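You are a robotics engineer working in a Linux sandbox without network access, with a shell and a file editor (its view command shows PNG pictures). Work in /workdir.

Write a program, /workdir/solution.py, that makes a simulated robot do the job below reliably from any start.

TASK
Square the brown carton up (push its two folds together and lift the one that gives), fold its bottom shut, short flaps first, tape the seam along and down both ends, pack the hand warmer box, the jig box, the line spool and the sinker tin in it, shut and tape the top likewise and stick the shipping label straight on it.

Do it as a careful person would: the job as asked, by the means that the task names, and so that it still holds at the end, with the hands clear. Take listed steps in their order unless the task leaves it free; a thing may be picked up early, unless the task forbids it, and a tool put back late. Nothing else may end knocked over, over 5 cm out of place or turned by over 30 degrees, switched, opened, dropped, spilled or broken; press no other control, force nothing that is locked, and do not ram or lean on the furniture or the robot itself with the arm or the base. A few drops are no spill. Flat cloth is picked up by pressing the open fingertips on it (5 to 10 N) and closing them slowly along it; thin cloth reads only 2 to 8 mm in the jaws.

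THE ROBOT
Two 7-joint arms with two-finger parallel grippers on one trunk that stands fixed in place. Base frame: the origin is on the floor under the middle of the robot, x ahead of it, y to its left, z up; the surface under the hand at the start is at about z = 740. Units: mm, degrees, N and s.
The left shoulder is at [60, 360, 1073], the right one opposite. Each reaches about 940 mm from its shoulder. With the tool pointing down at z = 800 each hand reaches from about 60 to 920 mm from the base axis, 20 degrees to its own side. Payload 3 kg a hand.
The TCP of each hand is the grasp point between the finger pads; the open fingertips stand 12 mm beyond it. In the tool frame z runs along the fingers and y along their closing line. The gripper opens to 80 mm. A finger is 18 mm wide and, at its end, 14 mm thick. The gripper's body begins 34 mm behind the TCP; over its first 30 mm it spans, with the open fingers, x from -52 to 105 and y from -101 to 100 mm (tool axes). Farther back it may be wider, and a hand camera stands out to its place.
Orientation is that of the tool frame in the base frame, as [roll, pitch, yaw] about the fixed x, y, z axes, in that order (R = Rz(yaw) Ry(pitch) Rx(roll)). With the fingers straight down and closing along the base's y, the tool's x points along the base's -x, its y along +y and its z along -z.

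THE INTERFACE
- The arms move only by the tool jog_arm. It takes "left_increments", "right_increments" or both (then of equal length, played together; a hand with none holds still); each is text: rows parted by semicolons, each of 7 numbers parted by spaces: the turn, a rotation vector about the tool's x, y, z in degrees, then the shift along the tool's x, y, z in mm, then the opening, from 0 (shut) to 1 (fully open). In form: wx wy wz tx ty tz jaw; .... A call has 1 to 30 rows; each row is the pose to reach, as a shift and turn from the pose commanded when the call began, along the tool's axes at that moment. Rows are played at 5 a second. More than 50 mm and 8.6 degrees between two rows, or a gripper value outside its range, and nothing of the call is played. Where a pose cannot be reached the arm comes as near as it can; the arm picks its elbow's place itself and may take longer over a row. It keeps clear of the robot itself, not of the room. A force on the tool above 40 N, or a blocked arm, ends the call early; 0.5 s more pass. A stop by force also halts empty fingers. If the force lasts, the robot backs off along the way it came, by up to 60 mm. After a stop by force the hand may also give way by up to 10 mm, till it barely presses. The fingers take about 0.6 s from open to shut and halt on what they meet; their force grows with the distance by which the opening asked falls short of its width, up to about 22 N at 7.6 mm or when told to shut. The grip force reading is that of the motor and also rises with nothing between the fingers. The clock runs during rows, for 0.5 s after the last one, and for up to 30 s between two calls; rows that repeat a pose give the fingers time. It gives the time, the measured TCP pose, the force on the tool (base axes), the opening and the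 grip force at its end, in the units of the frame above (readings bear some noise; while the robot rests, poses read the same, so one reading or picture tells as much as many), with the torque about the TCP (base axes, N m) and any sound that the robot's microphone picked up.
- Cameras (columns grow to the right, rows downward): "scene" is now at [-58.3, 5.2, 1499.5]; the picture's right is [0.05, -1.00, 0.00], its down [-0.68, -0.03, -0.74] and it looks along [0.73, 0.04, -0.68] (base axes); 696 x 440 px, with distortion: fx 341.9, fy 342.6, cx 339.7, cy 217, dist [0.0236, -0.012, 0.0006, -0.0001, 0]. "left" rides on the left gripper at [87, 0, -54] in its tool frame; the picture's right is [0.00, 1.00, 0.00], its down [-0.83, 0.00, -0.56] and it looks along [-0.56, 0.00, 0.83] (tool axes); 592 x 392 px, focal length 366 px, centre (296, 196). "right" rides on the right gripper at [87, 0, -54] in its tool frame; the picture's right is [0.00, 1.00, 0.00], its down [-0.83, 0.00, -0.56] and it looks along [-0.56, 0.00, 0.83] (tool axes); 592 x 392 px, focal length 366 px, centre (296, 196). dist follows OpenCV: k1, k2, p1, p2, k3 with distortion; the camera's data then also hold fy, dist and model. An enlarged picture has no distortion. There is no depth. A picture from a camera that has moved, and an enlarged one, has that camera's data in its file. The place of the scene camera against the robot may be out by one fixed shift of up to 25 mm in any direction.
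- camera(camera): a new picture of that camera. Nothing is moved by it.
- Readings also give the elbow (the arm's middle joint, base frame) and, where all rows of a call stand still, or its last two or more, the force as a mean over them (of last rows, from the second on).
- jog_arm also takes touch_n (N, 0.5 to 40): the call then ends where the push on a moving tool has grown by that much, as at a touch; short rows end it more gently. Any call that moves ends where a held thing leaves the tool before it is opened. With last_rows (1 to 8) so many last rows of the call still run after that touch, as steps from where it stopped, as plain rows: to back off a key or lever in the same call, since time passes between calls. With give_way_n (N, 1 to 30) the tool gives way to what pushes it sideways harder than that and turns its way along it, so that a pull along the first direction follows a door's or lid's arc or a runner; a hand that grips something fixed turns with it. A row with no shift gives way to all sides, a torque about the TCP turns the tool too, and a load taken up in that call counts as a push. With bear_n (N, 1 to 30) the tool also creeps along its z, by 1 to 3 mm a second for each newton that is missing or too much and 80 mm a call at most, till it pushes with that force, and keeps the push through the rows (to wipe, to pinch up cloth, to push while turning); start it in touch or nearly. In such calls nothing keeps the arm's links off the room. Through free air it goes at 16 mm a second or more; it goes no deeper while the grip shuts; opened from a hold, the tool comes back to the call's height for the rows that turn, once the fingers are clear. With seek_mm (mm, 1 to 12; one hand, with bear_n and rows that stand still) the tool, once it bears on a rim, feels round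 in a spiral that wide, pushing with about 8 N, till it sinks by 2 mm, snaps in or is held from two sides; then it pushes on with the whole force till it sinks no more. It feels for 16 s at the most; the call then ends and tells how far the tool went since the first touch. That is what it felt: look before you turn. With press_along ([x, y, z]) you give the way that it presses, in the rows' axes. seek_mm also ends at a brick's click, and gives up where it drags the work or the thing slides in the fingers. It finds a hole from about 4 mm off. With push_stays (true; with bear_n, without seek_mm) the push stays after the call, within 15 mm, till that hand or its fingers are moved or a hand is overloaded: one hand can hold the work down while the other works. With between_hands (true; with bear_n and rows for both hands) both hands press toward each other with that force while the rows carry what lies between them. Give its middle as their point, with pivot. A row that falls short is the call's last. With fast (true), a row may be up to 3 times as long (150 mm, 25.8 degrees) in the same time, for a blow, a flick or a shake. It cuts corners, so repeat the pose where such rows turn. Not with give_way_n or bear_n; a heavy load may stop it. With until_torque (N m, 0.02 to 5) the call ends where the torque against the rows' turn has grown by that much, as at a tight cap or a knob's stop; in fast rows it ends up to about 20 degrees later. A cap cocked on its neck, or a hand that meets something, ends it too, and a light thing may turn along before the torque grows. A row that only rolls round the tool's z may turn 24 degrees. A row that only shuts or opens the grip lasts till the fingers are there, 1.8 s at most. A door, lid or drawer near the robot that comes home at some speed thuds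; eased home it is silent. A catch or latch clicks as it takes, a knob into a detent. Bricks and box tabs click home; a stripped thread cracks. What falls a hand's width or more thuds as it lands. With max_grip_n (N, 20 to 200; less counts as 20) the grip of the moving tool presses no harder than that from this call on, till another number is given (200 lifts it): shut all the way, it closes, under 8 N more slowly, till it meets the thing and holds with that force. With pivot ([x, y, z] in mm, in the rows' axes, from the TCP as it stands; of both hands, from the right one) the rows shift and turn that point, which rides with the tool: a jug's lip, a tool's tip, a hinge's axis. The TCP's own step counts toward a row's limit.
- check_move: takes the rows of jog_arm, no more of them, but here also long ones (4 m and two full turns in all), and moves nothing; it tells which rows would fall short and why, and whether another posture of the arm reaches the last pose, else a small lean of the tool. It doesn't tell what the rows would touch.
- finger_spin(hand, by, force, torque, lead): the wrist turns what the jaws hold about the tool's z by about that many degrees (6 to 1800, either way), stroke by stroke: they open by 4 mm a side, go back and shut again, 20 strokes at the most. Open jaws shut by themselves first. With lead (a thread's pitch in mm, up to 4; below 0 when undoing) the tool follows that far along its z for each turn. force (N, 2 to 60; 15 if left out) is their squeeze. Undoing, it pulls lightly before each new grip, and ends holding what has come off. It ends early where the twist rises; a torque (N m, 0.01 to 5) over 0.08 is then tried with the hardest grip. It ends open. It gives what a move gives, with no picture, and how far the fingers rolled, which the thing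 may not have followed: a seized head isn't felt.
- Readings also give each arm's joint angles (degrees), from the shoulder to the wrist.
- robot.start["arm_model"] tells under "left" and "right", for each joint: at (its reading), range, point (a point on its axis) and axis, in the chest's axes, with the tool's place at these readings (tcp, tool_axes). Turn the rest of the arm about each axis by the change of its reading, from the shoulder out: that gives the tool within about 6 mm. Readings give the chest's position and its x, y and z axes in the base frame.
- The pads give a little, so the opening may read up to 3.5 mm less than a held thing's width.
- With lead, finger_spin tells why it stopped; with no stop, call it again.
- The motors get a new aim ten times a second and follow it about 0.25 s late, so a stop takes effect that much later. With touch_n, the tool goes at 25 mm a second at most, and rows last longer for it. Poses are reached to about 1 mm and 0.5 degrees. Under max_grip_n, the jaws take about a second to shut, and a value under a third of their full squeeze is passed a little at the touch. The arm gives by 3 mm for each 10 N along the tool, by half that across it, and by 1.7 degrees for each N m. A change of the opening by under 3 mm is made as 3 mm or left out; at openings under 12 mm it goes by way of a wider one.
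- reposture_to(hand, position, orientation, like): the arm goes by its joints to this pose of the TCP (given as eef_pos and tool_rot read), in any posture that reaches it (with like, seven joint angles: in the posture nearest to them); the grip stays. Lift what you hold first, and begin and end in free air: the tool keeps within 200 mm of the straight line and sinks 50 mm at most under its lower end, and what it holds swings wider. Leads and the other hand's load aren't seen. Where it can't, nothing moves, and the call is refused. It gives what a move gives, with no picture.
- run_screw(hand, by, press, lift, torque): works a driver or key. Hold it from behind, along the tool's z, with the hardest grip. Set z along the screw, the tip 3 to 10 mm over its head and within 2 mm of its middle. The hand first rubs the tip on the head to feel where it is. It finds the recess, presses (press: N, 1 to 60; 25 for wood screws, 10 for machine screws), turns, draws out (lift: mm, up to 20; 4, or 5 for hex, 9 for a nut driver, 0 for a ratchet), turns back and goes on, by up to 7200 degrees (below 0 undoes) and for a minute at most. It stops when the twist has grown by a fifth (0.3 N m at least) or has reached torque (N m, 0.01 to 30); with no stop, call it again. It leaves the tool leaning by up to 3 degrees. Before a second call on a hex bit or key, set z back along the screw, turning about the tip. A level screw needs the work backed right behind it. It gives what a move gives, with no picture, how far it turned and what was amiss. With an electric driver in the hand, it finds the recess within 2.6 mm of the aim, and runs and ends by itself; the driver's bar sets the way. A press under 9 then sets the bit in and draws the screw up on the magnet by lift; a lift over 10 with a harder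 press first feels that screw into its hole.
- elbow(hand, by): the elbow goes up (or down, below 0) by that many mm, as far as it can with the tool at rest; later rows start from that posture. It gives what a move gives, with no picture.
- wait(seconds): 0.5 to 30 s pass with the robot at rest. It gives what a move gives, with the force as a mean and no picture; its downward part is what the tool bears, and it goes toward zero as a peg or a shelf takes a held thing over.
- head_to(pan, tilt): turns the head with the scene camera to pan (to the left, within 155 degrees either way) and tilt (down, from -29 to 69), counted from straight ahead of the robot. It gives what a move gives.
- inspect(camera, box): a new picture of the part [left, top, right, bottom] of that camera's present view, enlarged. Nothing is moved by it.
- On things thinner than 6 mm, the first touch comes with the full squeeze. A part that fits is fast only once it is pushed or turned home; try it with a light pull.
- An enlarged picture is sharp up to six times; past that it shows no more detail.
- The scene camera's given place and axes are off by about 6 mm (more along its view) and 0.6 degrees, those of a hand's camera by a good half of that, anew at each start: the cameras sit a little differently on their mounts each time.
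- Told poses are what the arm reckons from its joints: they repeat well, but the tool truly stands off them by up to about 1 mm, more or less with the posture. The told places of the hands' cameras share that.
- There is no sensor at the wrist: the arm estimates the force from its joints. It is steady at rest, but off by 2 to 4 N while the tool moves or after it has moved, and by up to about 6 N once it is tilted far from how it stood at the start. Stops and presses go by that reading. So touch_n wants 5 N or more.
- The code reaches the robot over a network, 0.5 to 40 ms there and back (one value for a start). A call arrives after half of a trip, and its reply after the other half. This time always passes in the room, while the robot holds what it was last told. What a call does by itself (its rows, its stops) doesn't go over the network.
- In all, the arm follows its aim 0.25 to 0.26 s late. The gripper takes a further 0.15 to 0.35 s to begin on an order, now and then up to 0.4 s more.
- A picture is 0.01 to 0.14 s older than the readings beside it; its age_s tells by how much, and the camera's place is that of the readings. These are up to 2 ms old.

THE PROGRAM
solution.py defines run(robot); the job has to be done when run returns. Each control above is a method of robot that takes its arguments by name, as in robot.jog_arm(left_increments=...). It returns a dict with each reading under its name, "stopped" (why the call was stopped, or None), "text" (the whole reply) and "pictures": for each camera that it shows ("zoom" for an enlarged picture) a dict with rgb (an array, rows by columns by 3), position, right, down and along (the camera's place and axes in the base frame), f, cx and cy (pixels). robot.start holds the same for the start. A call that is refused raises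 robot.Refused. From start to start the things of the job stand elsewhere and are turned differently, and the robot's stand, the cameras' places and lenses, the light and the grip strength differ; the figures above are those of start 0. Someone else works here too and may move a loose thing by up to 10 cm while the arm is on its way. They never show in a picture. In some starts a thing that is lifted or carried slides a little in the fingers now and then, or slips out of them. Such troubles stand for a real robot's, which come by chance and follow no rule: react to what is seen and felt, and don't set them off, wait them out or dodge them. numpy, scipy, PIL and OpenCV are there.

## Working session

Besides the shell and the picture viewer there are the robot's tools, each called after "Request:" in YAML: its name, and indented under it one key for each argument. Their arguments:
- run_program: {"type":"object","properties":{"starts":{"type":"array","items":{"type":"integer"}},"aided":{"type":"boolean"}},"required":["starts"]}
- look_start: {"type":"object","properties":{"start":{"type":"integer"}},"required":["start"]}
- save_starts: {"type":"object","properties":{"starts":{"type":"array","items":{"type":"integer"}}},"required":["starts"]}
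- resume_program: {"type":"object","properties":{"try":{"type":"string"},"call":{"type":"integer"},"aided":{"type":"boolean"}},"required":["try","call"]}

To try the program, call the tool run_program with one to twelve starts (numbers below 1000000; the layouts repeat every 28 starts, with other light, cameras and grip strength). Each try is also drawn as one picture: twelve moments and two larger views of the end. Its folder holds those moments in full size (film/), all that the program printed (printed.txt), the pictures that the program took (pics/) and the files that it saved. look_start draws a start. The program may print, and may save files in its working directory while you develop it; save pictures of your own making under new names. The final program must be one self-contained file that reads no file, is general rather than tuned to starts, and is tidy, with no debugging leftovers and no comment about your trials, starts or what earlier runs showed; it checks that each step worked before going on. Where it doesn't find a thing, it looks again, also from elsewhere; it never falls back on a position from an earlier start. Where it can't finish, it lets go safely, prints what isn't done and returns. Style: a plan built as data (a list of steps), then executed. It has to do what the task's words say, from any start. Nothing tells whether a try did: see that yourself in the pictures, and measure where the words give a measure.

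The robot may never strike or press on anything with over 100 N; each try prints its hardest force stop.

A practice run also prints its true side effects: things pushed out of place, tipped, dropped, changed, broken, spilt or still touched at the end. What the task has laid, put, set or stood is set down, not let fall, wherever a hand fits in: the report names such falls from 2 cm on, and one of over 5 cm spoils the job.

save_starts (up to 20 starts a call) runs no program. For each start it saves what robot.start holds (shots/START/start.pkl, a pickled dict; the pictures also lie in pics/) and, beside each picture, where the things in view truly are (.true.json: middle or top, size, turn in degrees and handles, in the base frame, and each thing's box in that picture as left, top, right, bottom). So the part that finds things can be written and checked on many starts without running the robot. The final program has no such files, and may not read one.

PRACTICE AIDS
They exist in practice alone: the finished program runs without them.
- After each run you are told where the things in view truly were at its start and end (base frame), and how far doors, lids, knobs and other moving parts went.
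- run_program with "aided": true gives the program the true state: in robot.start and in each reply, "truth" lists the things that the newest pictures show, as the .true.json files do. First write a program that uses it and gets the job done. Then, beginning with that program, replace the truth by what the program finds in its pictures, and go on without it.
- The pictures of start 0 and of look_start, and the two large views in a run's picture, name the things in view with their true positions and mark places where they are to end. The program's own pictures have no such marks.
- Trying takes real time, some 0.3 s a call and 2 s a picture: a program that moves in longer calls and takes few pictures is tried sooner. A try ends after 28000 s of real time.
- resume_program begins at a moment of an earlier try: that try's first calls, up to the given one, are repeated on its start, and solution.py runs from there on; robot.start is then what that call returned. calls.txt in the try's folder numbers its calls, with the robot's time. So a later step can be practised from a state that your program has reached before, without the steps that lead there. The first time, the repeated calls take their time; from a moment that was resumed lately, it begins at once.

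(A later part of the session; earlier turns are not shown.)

```bash
cd /workdir; cat src/e_work.py
```

```text
# ---------------------------------------------------------------- the work

SHORT_SPREAD, LONG_SPREAD = 80.0, 88.0
ROLLS = (0, -9, 9, -17, 17)


def work_scripts(site):
    """What the hands are to do at the place where the carton stands; spreading its flaps turns it a little."""
    inverted, upright = site.level(INVERTED), site.level(UPRIGHT)
    turned = upright._replace(yaw=site.yaw - 5)
    scripts = [packing_script(turned, item) for item in ITEMS.values()]
    scripts += [long_flaps_script(turned, -52), short_flaps_script(turned, -46),
                long_flaps_script(inverted), short_flaps_script(inverted),
                spread_script(upright, True, LONG_SPREAD), spread_script(upright, False, SHORT_SPREAD)]
    return scripts + [taping_script(carton, GUN_GRASP) for carton in (upright, inverted)]


def carried(start, end, box=lambda spot: standing_box(spot.p, spot.yaw, 207, 200, 0)):
    """Balls for the ground that the carton passes over."""
    return np.vstack([footprint(box(start.toward(end, share))) for share in (0, 0.33, 0.67, 1)])


class Job(Bench):
    """The steps of the job. Each checks what it did, and can be tried again after Trouble."""

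    def __init__(self, robot):
        super().__init__(robot)
        self.site = self.gun_home = None
        self.gun_at_home, self.gun_seen = True, np.zeros(3)
        self.reserved = np.zeros((0, 4))
        self.held, self.packed = dict.fromkeys(HANDS), set()
        self.grasp, self.label_hold, self.label_laid = GUN_GRASP, None, False

    # ---- choosing places

    def margin(self, *scripts, enough=-math.inf):
        """The least margin of reach in the scripts; it stops at the first that hasn't enough."""
        least = math.inf
        for script in scripts:
            least = min(least, self.mover.choose(**outline(script))[0])
            if least < enough:
                break
        return least

    def fixtures(self):
        return [box for name in (FEEDER, LABEL, LEAFLET) for box in self.mover.obstacles.get(name, ())]

    def first_fit(self, options, assess, enough, tries):
        """The first option that assess gives enough, else the best of those tried; None is no try."""
        obstacles = self.mover.obstacles
        self.mover.obstacles = {name: obstacles.get(name, []) for name in (FEEDER, LABEL, LEAFLET)}
        best = (-8, None)
        for option in options:
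            worth = assess(option)
            if worth is not None:
                best, tries = max(best, (worth, option), key=lambda pair: pair[0]), tries - 1
                if worth >= enough or not tries:
                    break
        self.mover.obstacles = obstacles
        return best

    def standing_place(self, lying):
        """Margin and place, at the site or to the right of it, where the lying carton can be stood."""
        def assess(spot):
            if gap_to(carried(lying, spot), self.fixtures()) > 4:
                return self.margin(stand_script(lying, spot))
        return self.first_fit([self.site._replace(p=self.site.p - Y * shift).level(INVERTED)
                               for shift in (0, 45, 90)], assess, 5, 3)

    def lying_places(self, near):
        shifts = sorted(itertools.product(range(-50, 71, 30), range(-120, 61, 35)),
                        key=lambda shift: math.dist(shift, (25, -40)))
        spots = [Spot(near.p + vec(*shift, 0), 95).level(LYING) for shift in shifts]
        return [spot for spot in spots if self.on_table(spot.p) > 70]

    def lying_place(self, carton, tries=12):
        """Margin and place for the carton to lie, half way through being turned over."""
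        def assess(spot):
            script = tumble_script(carton.level(INVERTED), spot)
            if gap_to(np.vstack([sweep(script), carried(carton, spot)]), self.fixtures()) > 8:
                margin = self.margin(script)
                return margin if margin < -8 else min(margin, self.standing_place(spot)[0])
        return self.first_fit(self.lying_places(carton), assess, 5, tries)

    def squaring_place(self):
        """Where the flat carton is to be squared up, and how far off their middles its folds are pushed."""
        def assess(option):
            flat, offset = option
            room = squaring_room(flat, offset, first)
            if flat is now:
                return self.margin(squaring_script(flat, offset, first)) if gap_to(room, self.fixtures()) > 3 else None
            if gap_to(room, self.fixtures()) > 14 and gap_to(carried(now, flat, flat_box), feeder) > 0:
                return min(self.margin(squaring_script(flat, offset, first), drag_script(now, flat)),
                           self.standing_place(flat.level(LYING))[0]) - 2

        now, first = self.carton.level(TABLE), self.form.corner * (self.form.corner > 8)
        feeder = self.mover.obstacles[FEEDER]
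        places = [now._replace(p=now.at(*shift)) for shift in itertools.product(range(-200, 201, 20), range(-90, 61, 15))]
        places = sorted((flat for flat in places if not first and self.on_table(flat.p) > 90),
                        key=lambda flat: math.dist(flat.p, now.p))
        options = [(now, 0), (now, -15)] + [(flat, 0) for flat in places]
        option = self.first_fit(options, assess, 4, 40)[1]
        if not option:
            raise Trouble("there is no room to square the carton up")
        return (*option, option[0] is not now)

    def choose_site(self):
        """Picks where the carton is to stand, and reserves the room that the work will take."""
        model = np.vstack([*map(sweep, work_scripts(Spot(np.zeros(3), 0))),
                           footprint(standing_box((0, 0), 0, 230, 180, 0))])
        model = model[model[:, 2] - model[:, 3] < TABLE + 130]

        def assess(site):
            if self.on_table(site.p) < 80 or gap_to(placed(model, site.p, yawed(site.yaw)), self.fixtures()) < 12:
                return None
            self.site = site
            margin = self.margin(*work_scripts(site), enough=0)
            return margin if margin < 0 else min(margin, self.lying_place(site, 5)[0] + 3)

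        def awkwardness(site):
            x, y, _ = site.p
            return math.hypot((x - 590) / 60, (y + 60) / 80, max(0, 130 - self.on_table(site.p)) / 28)

        sites = [Spot(vec(x, y, 0), np.interp(x, [590, 680], [118, 123]))
                 for x in range(530, 701, 10) for y in range(-160, 41, 20)]
        self.site = self.first_fit(sorted(sites, key=awkwardness), assess, 7, 40)[1]
        lying = self.site and self.lying_place(self.site)[1]
        if not lying:
            raise Trouble("there is no place to work on the carton")
        self.gun_home = self.spots[GUN]
        self.reserved = np.vstack([
            placed(model, self.site.p, yawed(self.site.yaw)), carried(self.carton, self.site),
            sweep(tumble_script(self.site.level(INVERTED), lying)), carried(self.site, lying),
            footprint(lying_box(lying)), footprint(carton_box(self.site.level(UPRIGHT), spread=75))])

    def free_spot(self, name, avoid):
        """A near place for a thing that is out of the way, and where it can be put and taken again."""
        now = self.spots.get(name) or Spot(self.mover.aim[self.hand_for(name)].p, 0).level(KINDS[name].z)
        others = [(box, 75 if key in ITEMS else 125) for key, boxes in self.mover.obstacles.items()
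                  if key not in (name, CARTON) for box in boxes]
        shoulder = ARMS[self.hand_for(name)].shoulder
        yaws = (10, -60, 70) if name == GUN else (0, 90)
        spots = [Spot(vec(x, y, now.p[2]), yaw) for x in range(400, 881, 20) for y in range(-860, 501, 20)
                 for yaw in yaws if 380 < math.dist((x, y), shoulder[:2]) < 770]
        for spot in sorted(spots, key=lambda spot: math.dist(spot.p, now.p)):
            boxes = self.boxes(name, spot)
            if (all(box.distance(spot.p) > room for box, room in others)
                    and all(self.on_table(corner) > 15 for box in boxes for corner in box.corners())
                    and self.is_clear(name, spot, avoid, 20) and self.suits(name, spot)):
                return spot
        raise Trouble("there is no free place for the %s" % name)

    # ---- taking and putting

    @staticmethod
    def hand_for(name):
        return "right" if name == GUN else "left"

    @staticmethod
    def grasps(name, spot, rolls=(0,), grasp=GUN_GRASP):
        if name == GUN:
            return [gun_grasp_pose(spot, grasp, roll) for roll in rolls]
        item = ITEMS[name]
        return [item_grasp(item, spot, turn, roll) for roll in rolls
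                for turn in range(0, 360, 30 if item.round else 180)]

    @staticmethod
    def hand_room(pose, boxes):
        """The gap between obstacles and a hand that comes straight down to a pose."""
        balls = placed(hand_balls(pose.jaw), pose.p, pose.R)
        return gap_to(np.vstack([balls + (0, 0, up, 0) for up in range(0, 131, 26)]), boxes)

    def best_grasp(self, name, poses):
        """Worth and index of the pose with room for the hand, within easy reach, and upright if it can be."""
        hand, boxes = self.hand_for(name), self.mover.boxes(ignore=(name,))
        carton = self.mover.obstacles[CARTON]
        worths = [min(self.hand_room(pose, boxes), self.hand_room(pose, carton) / 2, 8) * 3
                  - 50 * abs(pose.R[2, 1]) - angle_between(pose.R, DOWN) / 30 for pose in poses]
        return max((worths[k] + min(self.mover.choose(**{hand: [poses[k].raised(130), poses[k]]})[0], 15), k)
                   for k in np.argsort(worths)[::-1][:8])

    def leeway(self, name, *where):
        """The margin of room and of reach at the best of some grasps."""
        poses = self.grasps(name, *where)
        pose = poses[self.best_grasp(name, poses)[1]]
        return min(self.hand_room(pose, self.mover.boxes(ignore=(name,))) + 2,
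                   self.mover.choose(**{self.hand_for(name): [pose.raised(130), pose]})[0] + 5)

    def suits(self, name, spot):
        return all(self.leeway(name, spot, (0,), grasp) >= 0 for grasp in (GUN_GRASP, self.grasp))

    def is_clear(self, name, spot, avoid, gap):
        """Whether a thing there is out of the way, and can be taken while the carton stands open."""
        spots = [self.site] + [self.carton] * (self.form.z == UPRIGHT)
        spread = [carton_box(spot.level(UPRIGHT), 58, 72) for spot in spots]
        return (gap_to(avoid, self.boxes(name, spot)) > gap
                and max(self.hand_room(pose, spread) for pose in self.grasps(name, spot)) > gap + 10)

    @staticmethod
    def thickness(name):
        return GUN_WIDTH if name == GUN else ITEMS[name].width if name in ITEMS else 0

    def holds(self, hand):
        return self.mover.gap(hand) > self.thickness(self.held[hand]) - 6

    def check_hold(self, hand):
        if not self.holds(hand):
            raise Trouble("the %s isn't in the fingers" % self.held[hand])

    def topple(self, name):
        """Lays a thing that has landed on its edge flat again; the gun goes on its plate."""
        hand, spot, boxes = self.hand_for(name), self.spots[name], self.mover.boxes(ignore=(name,))
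        R = yawed(spot.yaw) @ self.tipped[name].rest
        if name == GUN:
            middle, thickness, ways = spot.p + R @ ROLL, ROLL_WIDTH, [-R[:, 2]]
            boxes += self.mover.obstacles[GUN][:2]
        else:
            middle, thickness, ways = spot.p, ITEMS[name].height, [-R[:, 2], R[:, 2]]
        scripts = [topple_script(hand, middle, thickness, way, side) for way in ways for side in (1, -1)]
        self.mover.perform(max(scripts, key=lambda script: min(self.margin(script), gap_to(sweep(script), boxes))))
        self.forget(name)

    def draw_out(self, name):
        """Draws a thing that the fingers can't get round to where they can."""
        def way_room(end):
            return min(gap_to(footprint(box._replace(centre=box.centre + (end.p - spot.p) * share)), boxes)
                       for box in self.boxes(name, spot) for share in (0.3, 0.65, 1))

        def worth(end):
            grasps = self.gun_grasps() if name == GUN else [None]
            return max(self.leeway(name, end, ROLLS, grasp) for grasp in grasps) - math.dist(end.p, spot.p) / 40

        hand, spot, boxes = self.hand_for(name), self.spots[name], self.mover.boxes(ignore=(name,))
        top = (spot.at(up=ITEMS[name].height / 2) if name in ITEMS else
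               spot.at(37, 7.5, 29) if name in self.tipped else spot.at(37, -7.5, 23))
        ends = [spot._replace(p=spot.p + heading(way) * length) for way in range(0, 360, 30) for length in (60, 120)]
        ends = [end for end in ends if self.on_table(end.p) > 70 and way_room(end) >= min(way_room(spot), 0)]
        shift = max(ends, key=worth, default=spot).p - spot.p
        scripts = [draw_script(hand, top, shift, yaw, lean) for lean in (10, 25, 40) for yaw in range(0, 360, 30)]
        scripts.sort(key=lambda script: -min(gap_to(sweep(script), boxes), 8))
        script = next((script for script in scripts if self.margin(script) > -4), None)
        if not ends or not script:
            raise Trouble("the %s lies where the hand can't get at it" % name)
        self.mover.perform(script)
        if not self.examine(name, top + shift):
            self.forget(name)

    def approach(self, name, rolls):
        """Brings the open hand close over a thing, looking on the way; its grasp, or None if it isn't there."""
        def grasps():
            return self.grasps(name, self.spots[name], rolls, self.grasp)

        def stays(within):
            spot = self.spots[name]
            if not self.locate(name, [self.eyes.whole(hand)]):
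                self.forget(name)
                return False
            return math.dist(self.spots[name].p, spot.p) < within and abs(self.spots[name].yaw - spot.yaw) < within

        mover, hand = self.mover, self.hand_for(name)
        choice = self.best_grasp(name, grasps())[1]
        grasp = grasps()[choice]
        mover.begin(**{hand: [grasp.raised(170 if name == GUN else 130), grasp]})
        if not stays(12):
            return None
        spot, grasp = self.spots[name], grasps()[choice]
        mover.move(**{hand: [grasp.raised(100), grasp.raised(40)]}, step=30)
        if name not in self.tipped and not stays(8):
            mover.shift(hand, Z * 100)
            return None
        self.note(name, spot)
        return grasp

    def pick_up(self, name, rolls):
        """Lifts a thing; False if it wasn't where it had been."""
        mover, hand = self.mover, self.hand_for(name)
        grasp = self.approach(name, rolls)
        if not grasp:
            return False
        if mover.move(**{hand: [grasp]}, touch=9):
            raise Trouble("a finger came down on something beside the %s" % name)
        mover.grip(**{hand: 0.0})
        if abs(mover.gap(hand) - self.thickness(name)) > 6:
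            mover.grip(**{hand: grasp.jaw})
            raise Trouble("the fingers missed the %s" % name)
< truncated lines 288-518 >
...part" % kind)

    def fold(self, long):
        def script_for(carton):
            return script(carton, min(self.flaps[angles].min(), 0))

        kind, angles = ("long", slice(0, 4, 2)) if long else ("short", slice(1, 4, 2))
        script, rest, least = (long_flaps_script, 52, 35) if long else (short_flaps_script, 87, 65)
        if self.flaps[angles].min() < least:
            self.centre(script_for)
            self.rework(script_for, self.form._replace(**{kind: rest}))
        if self.flaps[angles].min() < least:
            raise Trouble("the %s flaps don't stay folded" % kind)

    def see_gun(self):
        """How the gun seems to have slid and tipped from the meant hold, to the hand's camera."""
        hand = self.mover.measured("right")

        def model(values):
            grasp = slid(GUN_GRASP, *values)
            R = hand.R @ grasp.R.T
            return set_at(KINDS[GUN].solids, hand.p - R @ grasp.p, R)
        looks = Looks(("blue",), ("table", "amber", "card", "white"))
        return fit([self.eyes.whole("right")], looks, model, [(0, 0, 0)], (3, 2, 2), 0.4, (0.2, 10, 0.2)).values

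    def roll_tape(self):
        """Runs the gun over the seam, feeling for the first end and keeping the roller pressed on."""
        mover = self.mover
        self.ready(lambda carton: taping_script(carton, self.grasp), self.form._replace(long=90, short=90))
        self.check_hold("right")
        slip = self.see_gun() - self.gun_seen
        if DEV: print('slip',slip.round(1),end=' ')
        if np.abs(slip).max() > 8:
            raise Trouble("the tape gun has slid in the fingers")
        self.grasp = slid(GUN_GRASP, *slip * (np.abs(slip) > (3.5, 3.5, 2.5)))
        mover.heard.clear()
        mover.perform(tape_start_script(self.carton, self.grasp)[1:], True)
        carton = self.felt(self.carton, -self.carton.along)
        for push in (11, 14, 17):
            if not mover.has_heard("rip"):
                if DEV: print('push',push,end=' ')
                self.roll(*tape_press_script(carton, self.grasp, push))
        if not mover.has_heard("rip"):
            mover.shift("right", carton.along * -40, step=8)
            raise Trouble("the tape's end doesn't stick")
        for k in range(len(tape_run_script(carton, self.grasp))):
            line = tape_run_script(carton, self.grasp)[k]
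            climb, normal = line.pop("climb", False), line.pop("feel", None)
            rolled = self.roll(line)
            for _ in range(4 * climb):
                if (self.roller(mover.aim["right"]) - self.roller(mover.measured("right"))) @ carton.along > 5:
                    carton = carton._replace(p=carton.at(up=2.5))
                    if DEV: print('climb',end=' ')
                    mover.shift("right", Z * 2.5)
            if rolled and normal is not None:
                carton = self.felt(carton, normal)
        mover.heard.clear()
        for further in (0, 5, 10):
            if not mover.has_heard("snap"):
                self.roll(*cut_script(carton, self.grasp, further))
        mover.perform(tape_end_script(carton, self.grasp), True)
        self.arrive()

    def roll(self, line):
        """Plays a line of the taping; False if the roller caught. The tape ties the gun to the carton, so it goes on."""
        mover = self.mover
        try:
            mover.move(**line)
        except Trouble:
            self.check_hold("right")
            return False
        return mover.gap("right") < GUN_WIDTH + 3.5

    def roller(self, hand):
        return hand.p + hand.R @ self.grasp.R.T @ (ROLLER - self.grasp.p)

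    def felt(self, carton, normal):
        """The carton, shifted so that its face with this normal lies against the roller."""
        roller = self.roller(self.mover.measured("right"))
        beyond = (roller - carton.p) @ normal - (53 + ROLLER_RADIUS if normal[2] else END)
        if DEV: print('%.1f'%beyond,end=' ')
        shift = (carton.p + normal * beyond - self.carton.p) @ yawed(carton.yaw)
        return carton._replace(p=self.carton.p + yawed(carton.yaw) @ np.clip(shift, (-17, 0, -6), (12, 0, 10)))

    def bare_places(self):
        """Those parts of the seam and of the ends that show no tape."""
        views = self.see_carton()
        carton = self.carton
        places = {"the seam at %d" % along: (Z, [carton.at(along + step, 0, 53) for step in (-4, 0, 4)])
                  for along in range(-90, 91, 20)}
        for side, name in ((1, "left"), (-1, "right")):
            places["the %s end" % name] = (carton.along * side,
                                           [carton.at(HALF_LENGTH * side, 0, 53 - down) for down in (24, 28, 32)])
        bare = []
        for name, (normal, points) in places.items():
            def squareness(view):
                return unit(view.p - points[1]) @ normal if view.shows(points[1], 20) else -1
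            if max(map(squareness, views)) < 0.5:
                hand = "left" if (points[1] - carton.p) @ carton.along > 0 else "right"
                views.append(self.look_from(hand, points[1], bearing(carton.p - points[1]), 330, (50, 40)))
            view = max(views, key=squareness)
            middle, beside = (view.saturation([point + carton.across * off for point in points for off in offs])
                              for offs in ((-9, -4, 4, 9), (-52, -44, 44, 52)))
            if DEV: self.mover.robot.say('sat',name,'%.0f'%(100*(middle-beside)))
            if middle - beside < 0.07:
                bare.append(name)
        return bare

    def tape(self):
        if self.form.long < 80 or self.bare_places():
            self.centre(lambda carton: taping_script(carton, GUN_GRASP))
            self.make_room(sweep(taping_script(self.carton, GUN_GRASP)))
            self.take(GUN)
            self.roll_tape()
            self.mover.park("left")
            self.put_down(GUN)
        bare = self.bare_places()
        if bare or self.form.long < 80:
            raise Trouble("there is no tape on " + ", ".join(bare or ["the flaps"]))

    def return_gun(self):
        self.glance()
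        if not self.gun_at_home:
            self.take(GUN)
            self.put(GUN, self.gun_home)

    def is_inside(self, name):
        view = self.look_from("left", self.carton.p, self.carton.yaw - 90, 330, (12, 20))
        rows, columns = np.nonzero(view.mask(ITEMS[name].colour))
        points = view.on_level(np.column_stack([columns, rows]), TABLE + 30)
        inside = standing_box(self.carton.p, self.carton.yaw, 200, 150, 100).distance(points) == 0
        return inside.sum() * (view.depth(self.carton.p - Z * 25) / view.f) ** 2 > 150

    def pack(self, name):
        mover, item = self.mover, ITEMS[name]
        if name in self.packed:
            return
        self.take(name)
        script = self.ready(lambda carton: packing_script(carton, item))
        self.check_hold("left")
        mover.perform(script[:-1], True)
        mover.move(**script[-1])
        if mover.measured("left").p[2] - packing_pose(self.carton, item).p[2] > 14:
            raise Trouble("the hand doesn't get down into the carton")
        self.let_go("left", (item.width + 12) / 80)
        mover.shift("left", Z * 50, step=12)
        mover.shift("left", Z * 80)
        if not self.is_inside(name):
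            raise Trouble("the %s isn't in the carton" % name)
        self.packed.add(name)
        self.see_carton()

    # ---- the label

    def label_place(self):
        """Where the carton is to stand for its label, which hand takes that, and on which side its camera goes."""
        def assess(option):
            spot, hold = option
            peel, lay = peel_script(self.spots[LABEL], *hold), lay_script(spot, *hold) + dab_script(spot, hold[0])
            spare = 0 if spot is self.carton else 10
            if (gap_to(sweep(peel), [carton_box(spot, 3)]) > 10 + spare and self.on_table(spot.p) > 90 + spare
                    and gap_to(sweep(lay), self.fixtures()) > spare):
                margin = min(reach[hold], self.margin(lay))
                return margin + 4 if margin < 0 or not spare else min(margin, self.slide_leans(spot)[0])

        reach = {hold: self.margin(peel_script(self.spots[LABEL], *hold)) for hold in itertools.product(HANDS, (1, -1))}
        spots = [Spot(self.carton.p + heading(yaw) * shift, yaw)
                 for shift in range(-260, 201, 20) for yaw in (135, 120, 110, 100, 90, 80, 70)]
        spots.sort(key=lambda spot: math.dist(spot.p, self.carton.p) + 1.5 * abs(spot.yaw - self.carton.yaw))
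        options = itertools.product([self.carton] + spots, [hold for hold in reach if reach[hold] > 2])
        option = self.first_fit(options, assess, 5, 60)[1]
        if not option:
            raise Trouble("there is no room to take the label")
        return option

    def see_label(self):
        """How the label has shifted and turned in the fingers, to the other hand's camera."""
        holder = self.label_hold[0]
        hand = self.mover.measured(holder)
        sheet = [block((-LABEL_WIDTH / 2, 0, -LABEL_LENGTH / 2), (LABEL_WIDTH / 2, 0, LABEL_LENGTH / 2))]

        def model(values):
            held = held_label(*values)
            return set_at(sheet, hand.p + hand.R @ held.p, hand.R @ held.R)
        view = self.eyes.zoom(other(holder), hand.p + hand.R[:, 2] * 60, 130)
        found = fit([view], Looks(("white",), ("table", "card", "amber", "dark")), model,
                    [(0, 0, 0, 0)], (4, 3, 3, 4), 0.7, (3, 1, 1, 10))
        if DEV: print('label',found.values.round(1),round(found.seen,2),round(found.wrong,2),end=' ')
        if found.seen < 0.2:
            self.held[holder] = self.mover.load[holder] = None
            raise Trouble("the label isn't in the fingers")
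        sure = found.wrong < 0.1 and (np.abs(found.values) < (25, 20, 20, 35)).all()
        return found.values[:3] * (np.abs(found.values[:3]) > (5, 3, 2)) * sure

    def take_label(self):
        if LABEL in self.held.values():
            return
        if LABEL not in self.spots:
            self.find(LABEL)
        for _ in range(5):
            label = self.spots[LABEL]
            spot, self.label_hold = self.label_place()
            hand = self.label_hold[0]
            if spot is not self.carton:
                self.slide(spot)
                continue
            self.mover.grip(**{hand: 1.0})
            views = [self.look_from(hand, label.p, label.yaw, 260)]
            if not self.locate(LABEL, views):
                self.find(FEEDER)
                self.find(LABEL)
            elif math.dist(label.p, self.spots[LABEL].p) < 10:
                break
        else:
            raise Trouble("the way to the label doesn't come clear")
        self.mover.perform(peel_script(self.spots[LABEL], *self.label_hold))
        self.forget(LABEL)
        self.held[hand], self.mover.load[hand] = LABEL, rod((0, 0, 20), (0, 0, 90), 40)

    def stick_label(self):
        if not self.label_laid:
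            self.take_label()
        mover, hand = self.mover, self.label_hold[0]
        if self.label_laid:
            self.rework(lambda carton: [{other(hand): [dab(facing(carton, hand), -42, 110, 0.45)]},
                                        *dab_script(carton, hand)])
        else:
            self.ready(lambda carton: lay_script(carton, *self.label_hold))
            script = lay_script(self.carton, *self.label_hold, self.see_label())
            mover.move(**script[0], step=10)
            self.label_laid, self.held[hand], mover.load[hand] = True, None, None
            mover.perform(script[1:] + dab_script(self.carton, hand), True)
        views = self.see_carton()
        meant = Spot(facing(self.carton, hand).at(0, LABEL_OFFSET), self.carton.yaw)
        kind = KINDS[LABEL]._replace(looks=Looks(("white",), ("card", "amber", "table")), z=self.carton.p[2] + 53)
        stuck = fit_kind(views, kind, [meant])
        if DEV: print('stuck',stuck and ((stuck.p-meant.p)[:2].round(1),round(stuck.yaw-meant.yaw,1)),end=' ')
        if not stuck or abs(stuck.yaw - meant.yaw) > 5 or math.dist(stuck.p[:2], meant.p[:2]) > 40:
            self.label_laid = not self.locate(LABEL, self.eyes.look(self.spots[FEEDER].p, 130))
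            raise Trouble("the label doesn't lie flat and straight on the carton")

    # ---- after trouble

    def clear_hands(self):
        """Lets go of the carton and lifts the hands off the work, the one with the tape gun first."""
        mover = self.mover
        for hand in HANDS:
            if self.held[hand] and not self.holds(hand):
                self.forget(self.held[hand])
                self.held[hand] = mover.load[hand] = None
        for hand in HANDS[::-1]:
            if not self.held[hand] and mover.aim[hand].jaw < 0.3:
                mover.grip(**{hand: 0.5})
            pose = mover.aim[hand]
            if clearances(*mover.body(hand), mover.boxes()).min() < 30:
                with contextlib.suppress(Trouble, mover.robot.Refused):
                    mover.move(**{hand: [pose.backed(15).raised(15), pose.backed(30).raised(130)]}, step=20)

    def recover(self):
        self.clear_hands()
        if self.carton and self.site:
            self.see_carton()
            self.glance()
            for name in {*ITEMS, GUN} & {*self.held.values()}:
                self.put_down(name)
            for name in {*ITEMS, GUN} - {*self.spots, *self.packed}:
                if name in ITEMS and self.form.z == UPRIGHT and self.is_inside(name):
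                    self.packed.add(name)
                else:
                    self.find(name)

    def give_up(self):
        """Sets down what the hands hold, and takes them out of the way."""
        self.clear_hands()
        for name in self.held.values():
            with contextlib.suppress(Trouble, self.mover.robot.Refused):
                if name == GUN:
                    self.put(GUN, self.gun_home)
                elif name in ITEMS:
                    self.put(name, self.free_spot(name, footprint(self.extent)))
        with contextlib.suppress(Trouble, self.mover.robot.Refused):
            self.mover.park(*HANDS)


ATTEMPTS = 5
PLAN = [
    ("find the things", Job.survey),
    ("choose a place to work", Job.choose_site),
    ("square the carton up", Job.square_up),
    ("stand it bottom up", Job.stand, INVERTED),
    ("fold the short bottom flaps", Job.fold, False),
    ("fold the long bottom flaps", Job.fold, True),
    ("tape the bottom", Job.tape),
    ("lay it on its side", Job.lay_down),
    ("stand it upright", Job.stand, UPRIGHT),
    ("bend the short top flaps apart", Job.spread, False),
    ("bend the long top flaps apart", Job.spread, True),
    *[("pack the " + name, Job.pack, name) for name in ITEMS],
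    ("fold the short top flaps", Job.fold, False),
    ("fold the long top flaps", Job.fold, True),
    ("tape the top", Job.tape),
    ("stick the label on", Job.stick_label),
    ("put the tape gun back", Job.return_gun)]
```

```bash
cd /workdir; sed -n 286,520p src/e_work.py
```

```text
            mover.grip(**{hand: grasp.jaw})
            raise Trouble("the fingers missed the %s" % name)
        self.held[hand] = name
        if name == GUN:
            self.gun_home = self.spots[GUN] if self.gun_at_home else self.gun_home
            self.gun_at_home, self.gun_seen = False, self.see_gun()
        self.forget(name)
        mover.load[hand] = gun_load(self.grasp) if name == GUN else item_load(ITEMS[name])
        mover.shift(hand, Z * 30, step=8)
        mover.shift(hand, Z * 100, step=25)
        self.check_hold(hand)
        return True

    def turning_place(self):
        """Scripts for turning the gun over, low above a free part of the table if they can be."""
        boxes = self.mover.boxes()
        places = itertools.product((1020, 1100, 1180), range(-200, 401, 75), range(450, 701, 50), (80, 110), (1, -1))
        for z, y, x, yaw, side in places:
            handle = Spot(vec(x, y, z), yaw)
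            if self.on_table(handle.p) > 70 and self.extent.distance(handle.level(TABLE).p) > 110:
                scripts = turning_scripts(handle, side)
                room = np.vstack([sweep(sum(scripts, [])), rod(handle.p, handle.at(up=-130), 90)])
                if gap_to(room, boxes) > 25 and self.margin(sum(scripts, [])) > 6:
                    return scripts
        raise Trouble("there is no room to turn the tape gun over")

    def turn_gun_over(self):
        give, take_back, leave = self.turning_place()
        self.mover.begin(**outline(give + take_back))
        self.check_hold("right")
        for script, hand in ((give[1:], "left"), (take_back, "right")):
            self.mover.perform(script, True)
            self.held[hand] = GUN
            self.check_hold(hand)
            self.let_go(other(hand), 0.6)
        self.grasp = overturned(self.grasp)
        self.mover.load["right"] = gun_load(self.grasp)
        self.mover.perform(leave, True)

    def gun_grasps(self):
        return OVERTURNED_GRASPS if GUN in self.tipped else GUN_GRASPS

    def rearrange(self, name):
        """Gets a thing that can't be taken in the usual way to a better place; the gun by another grasp."""
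        def leeway(grasp):
            return min(self.leeway(GUN, self.spots[GUN], ROLLS, grasp), 5)

        if name == GUN:
            self.grasp = max(self.gun_grasps(), key=leeway)
        if name != GUN or leeway(self.grasp) < 0:
            self.draw_out(name)
        elif self.pick_up(GUN, ROLLS):
            if self.grasp is OVERTURNED_GRASPS[0]:
                self.turn_gun_over()
            self.put_down(GUN)

    def take(self, name):
        rolls = (0,) if name == GUN else ROLLS
        for _ in range(8):
            if name in self.held.values():
                return
            self.grasp = GUN_GRASP
            if name not in self.spots:
                self.find(name)
            if name in self.tipped and self.tipped[name].on_edge:
                self.topple(name)
            elif name in self.tipped or self.leeway(name, self.spots[name], rolls) < 0:
                self.rearrange(name)
            else:
                self.pick_up(name, rolls)
        if name not in self.held.values():
            raise Trouble("the %s can't be taken" % name)

    def let_go(self, hand, jaw):
        self.mover.grip(**{hand: jaw})
        self.held[hand] = self.mover.load[hand] = None

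    def put(self, name, spot):
        mover, hand = self.mover, self.hand_for(name)
        poses = self.grasps(name, spot, (0,), self.grasp)
        pose = poses[self.best_grasp(name, poses)[1]]
        shut = pose.opened(0.0)
        mover.begin(**{hand: [shut.raised(130), shut]})
        self.check_hold(hand)
        mover.move(**{hand: [shut.raised(30)]}, step=25)
        mover.move(**{hand: [shut.raised(-8 if name == GUN else -1)]}, touch=8)
        self.let_go(hand, pose.jaw)
        if name == GUN and is_overturned(self.grasp):
            self.tipped[GUN] = rests(GUN)[-1]
        self.note(name, spot)
        mover.shift(hand, Z * 40, step=15)
        mover.shift(hand, Z * (130 if name == GUN else 90))
        if not self.locate(name, [self.eyes.whole(hand)]) or math.dist(self.spots[name].p, spot.p) > 25:
            raise Trouble("the %s isn't where it was put" % name)
        self.gun_at_home |= spot is self.gun_home and name not in self.tipped

    def resting_place(self, name):
        """A place out of the way for a thing; the gun's own, unless that is needed or hard to reach."""
        avoid = np.vstack([self.reserved, footprint(self.extent)])
        if name == GUN and gap_to(avoid, gun_boxes(self.gun_home)) > 5 and self.suits(GUN, self.gun_home):
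            return self.gun_home
        return self.free_spot(name, avoid)

    def put_down(self, name):
        self.put(name, self.resting_place(name))

    def make_room(self, *balls):
        """Moves loose things out of the given room, and out of the room that is reserved."""
        avoid = np.vstack([self.reserved, *balls])
        for _ in range(8):
            names = [name for name in (*ITEMS, GUN) if name in self.spots
                     and not self.is_clear(name, self.spots[name], avoid, 5)]
            if not names:
                return
            name = max(names, key=lambda name: self.best_grasp(name, self.grasps(name, self.spots[name]))[0])
            self.take(name)
            self.put(name, self.free_spot(name, np.vstack([avoid, footprint(self.extent)])))
        raise Trouble("things keep getting in the way")

    # ---- the carton

    def ready(self, script_for, form=None, spot=None):
        """Brings the hands to the start of a script and sees that the carton is still there."""
        for _ in range(3):
            script = script_for(self.carton)
            self.mover.begin(**outline(script))
            if self.carton_unmoved():
                self.expect(form or self.form, spot)
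                return script[1:]
            self.see_carton()
        raise Trouble("the carton doesn't stay where it is")

    def rework(self, script_for, form=None, spot=None):
        """Plays a script on the carton, and looks at what came of it."""
        self.make_room(sweep(script_for(self.carton)))
        self.mover.perform(self.ready(script_for, form, spot), True)
        self.arrive()
        self.see_carton()

    def square_up(self):
        if self.form.corner > 80:
            return
        place, offset, elsewhere = self.squaring_place()
        if elsewhere:
            self.make_room(carried(self.carton, place, flat_box), squaring_room(place, offset, 0))
            self.rework(lambda flat: drag_script(flat, place), spot=place)
            place, offset, elsewhere = self.squaring_place()
        if elsewhere:
            raise Trouble("the flat carton isn't where it can be squared up")
        first = self.form.corner * (self.form.corner > 8)
        self.make_room(squaring_room(place, offset, first))
        script = self.ready(lambda flat: squaring_script(flat, offset, first), Form(LYING))
        flat = self.carton.level(TABLE)
        self.mover.perform(script[:1], True)
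        if not self.carton_unmoved():
            raise Trouble("the carton has been moved")
        self.mover.perform(script[1:3], True)
        if not self.mover.shift("right", flat.along * 28, touch=6, step=4):
            raise Trouble("the fingers missed the carton's folds")
        travel = (self.mover.aim["right"].p - fold_lift(flat, offset, first).p) @ flat.along
        self.mover.perform(raise_fold(flat, flat._replace(p=flat.at(travel + 9)), offset, first), True)
        self.arrive()
        self.see_carton()
        if not 80 < self.form.corner < 100:
            raise Trouble("the carton's corners are at %.0f degrees" % self.form.corner)

    def stand(self, z):
        def assess(spot):
            return min(self.standing_place(spot)[0], self.slide_leans(spot)[0])

        if self.form.z == LYING and self.standing_place(self.carton)[0] < (0 if z == UPRIGHT else -6):
            spot = self.first_fit(self.lying_places(self.site), assess, 3, 12)[1]
            if spot:
                self.slide(spot)
        if self.form.z == LYING:
            spot = (self.standing_place(self.carton)[1] or self.site).level(z)
            self.make_room(carried(self.carton, spot))
            self.rework(lambda carton: stand_script(carton, spot), Form(z), spot)
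        if self.form.z != z:
            raise Trouble("the carton doesn't stand")

    def lay_down(self):
        if self.form.z == INVERTED:
            if self.lying_place(self.carton)[0] < 3:
                self.centre()
            spot = self.lying_place(self.carton)[1]
            if not spot:
                raise Trouble("there is no place to lay the carton")
            self.make_room(carried(self.carton, spot), footprint(lying_box(spot)))
            self.rework(lambda carton: tumble_script(carton, spot), Form(LYING, 90, 90, 90), spot)
        if self.form.z != LYING:
            raise Trouble("the carton doesn't lie on its side")

    def slide_leans(self, spot):
        """The best margin for sliding the carton to a spot, and the hands' leans for it."""
        def worth(leans):
            script = slide_script(self.carton, spot, leans)
            room = np.vstack([sweep(script), carried(self.carton, spot)[-99:]])
            return min(self.margin(script), gap_to(room, self.fixtures()))
        spot, lowest = spot.level(self.form.z), self.flaps[1::2].min()
        leans = () if lowest < -15 else (45, 25) if lowest > 60 and self.form.z != LYING else (45,)
        return max(((worth(pair), pair) for pair in itertools.product(leans, repeat=2)), default=(-math.inf, None))

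    def slide(self, spot):
        spot, leans = spot.level(self.form.z), self.slide_leans(spot)[1]
        self.make_room(carried(self.carton, spot))
        self.rework(lambda carton: slide_script(carton, spot, leans, 3 + len(self.packed)), spot=spot)

    def centre(self, script_for=None):
        """Takes the carton back to its site if it has strayed, unless the script has room and reach as it is."""
        site = self.site.level(self.form.z)
        strayed = max(math.dist(self.carton.p, site.p) / 22, abs(self.carton.yaw - site.yaw) / 8)
        if strayed < 0.5:
            return
        if script_for and strayed < 2 and self.on_table(self.carton.p) > 70:
            script = script_for(self.carton)
            if gap_to(sweep(script), self.fixtures()) > 6 and self.margin(script) > 3:
                return
        if self.form.z == INVERTED and self.flaps.max() < 25:
            if self.margin(carry_script(self.carton, site)) > -4:
                self.make_room(carried(self.carton, site))
                self.rework(lambda carton: carry_script(carton, site), spot=site)
        elif self.slide_leans(site)[0] > -4:
            self.slide(site)

    def spread(self, long):
        kind, angles = ("long", slice(0, 4, 2)) if long else ("short", slice(1, 4, 2))
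        most = LONG_SPREAD if long else SHORT_SPREAD
        if self.flaps[angles].max() > -33:
            self.centre()
            self.rework(lambda carton: spread_script(carton, long, most), self.form._replace(**{kind: -0.57 * most}))
        if self.flaps[angles].max() > -33:
            raise Trouble("the %s flaps don't stay apart" % kind)

    def fold(self, long):
```

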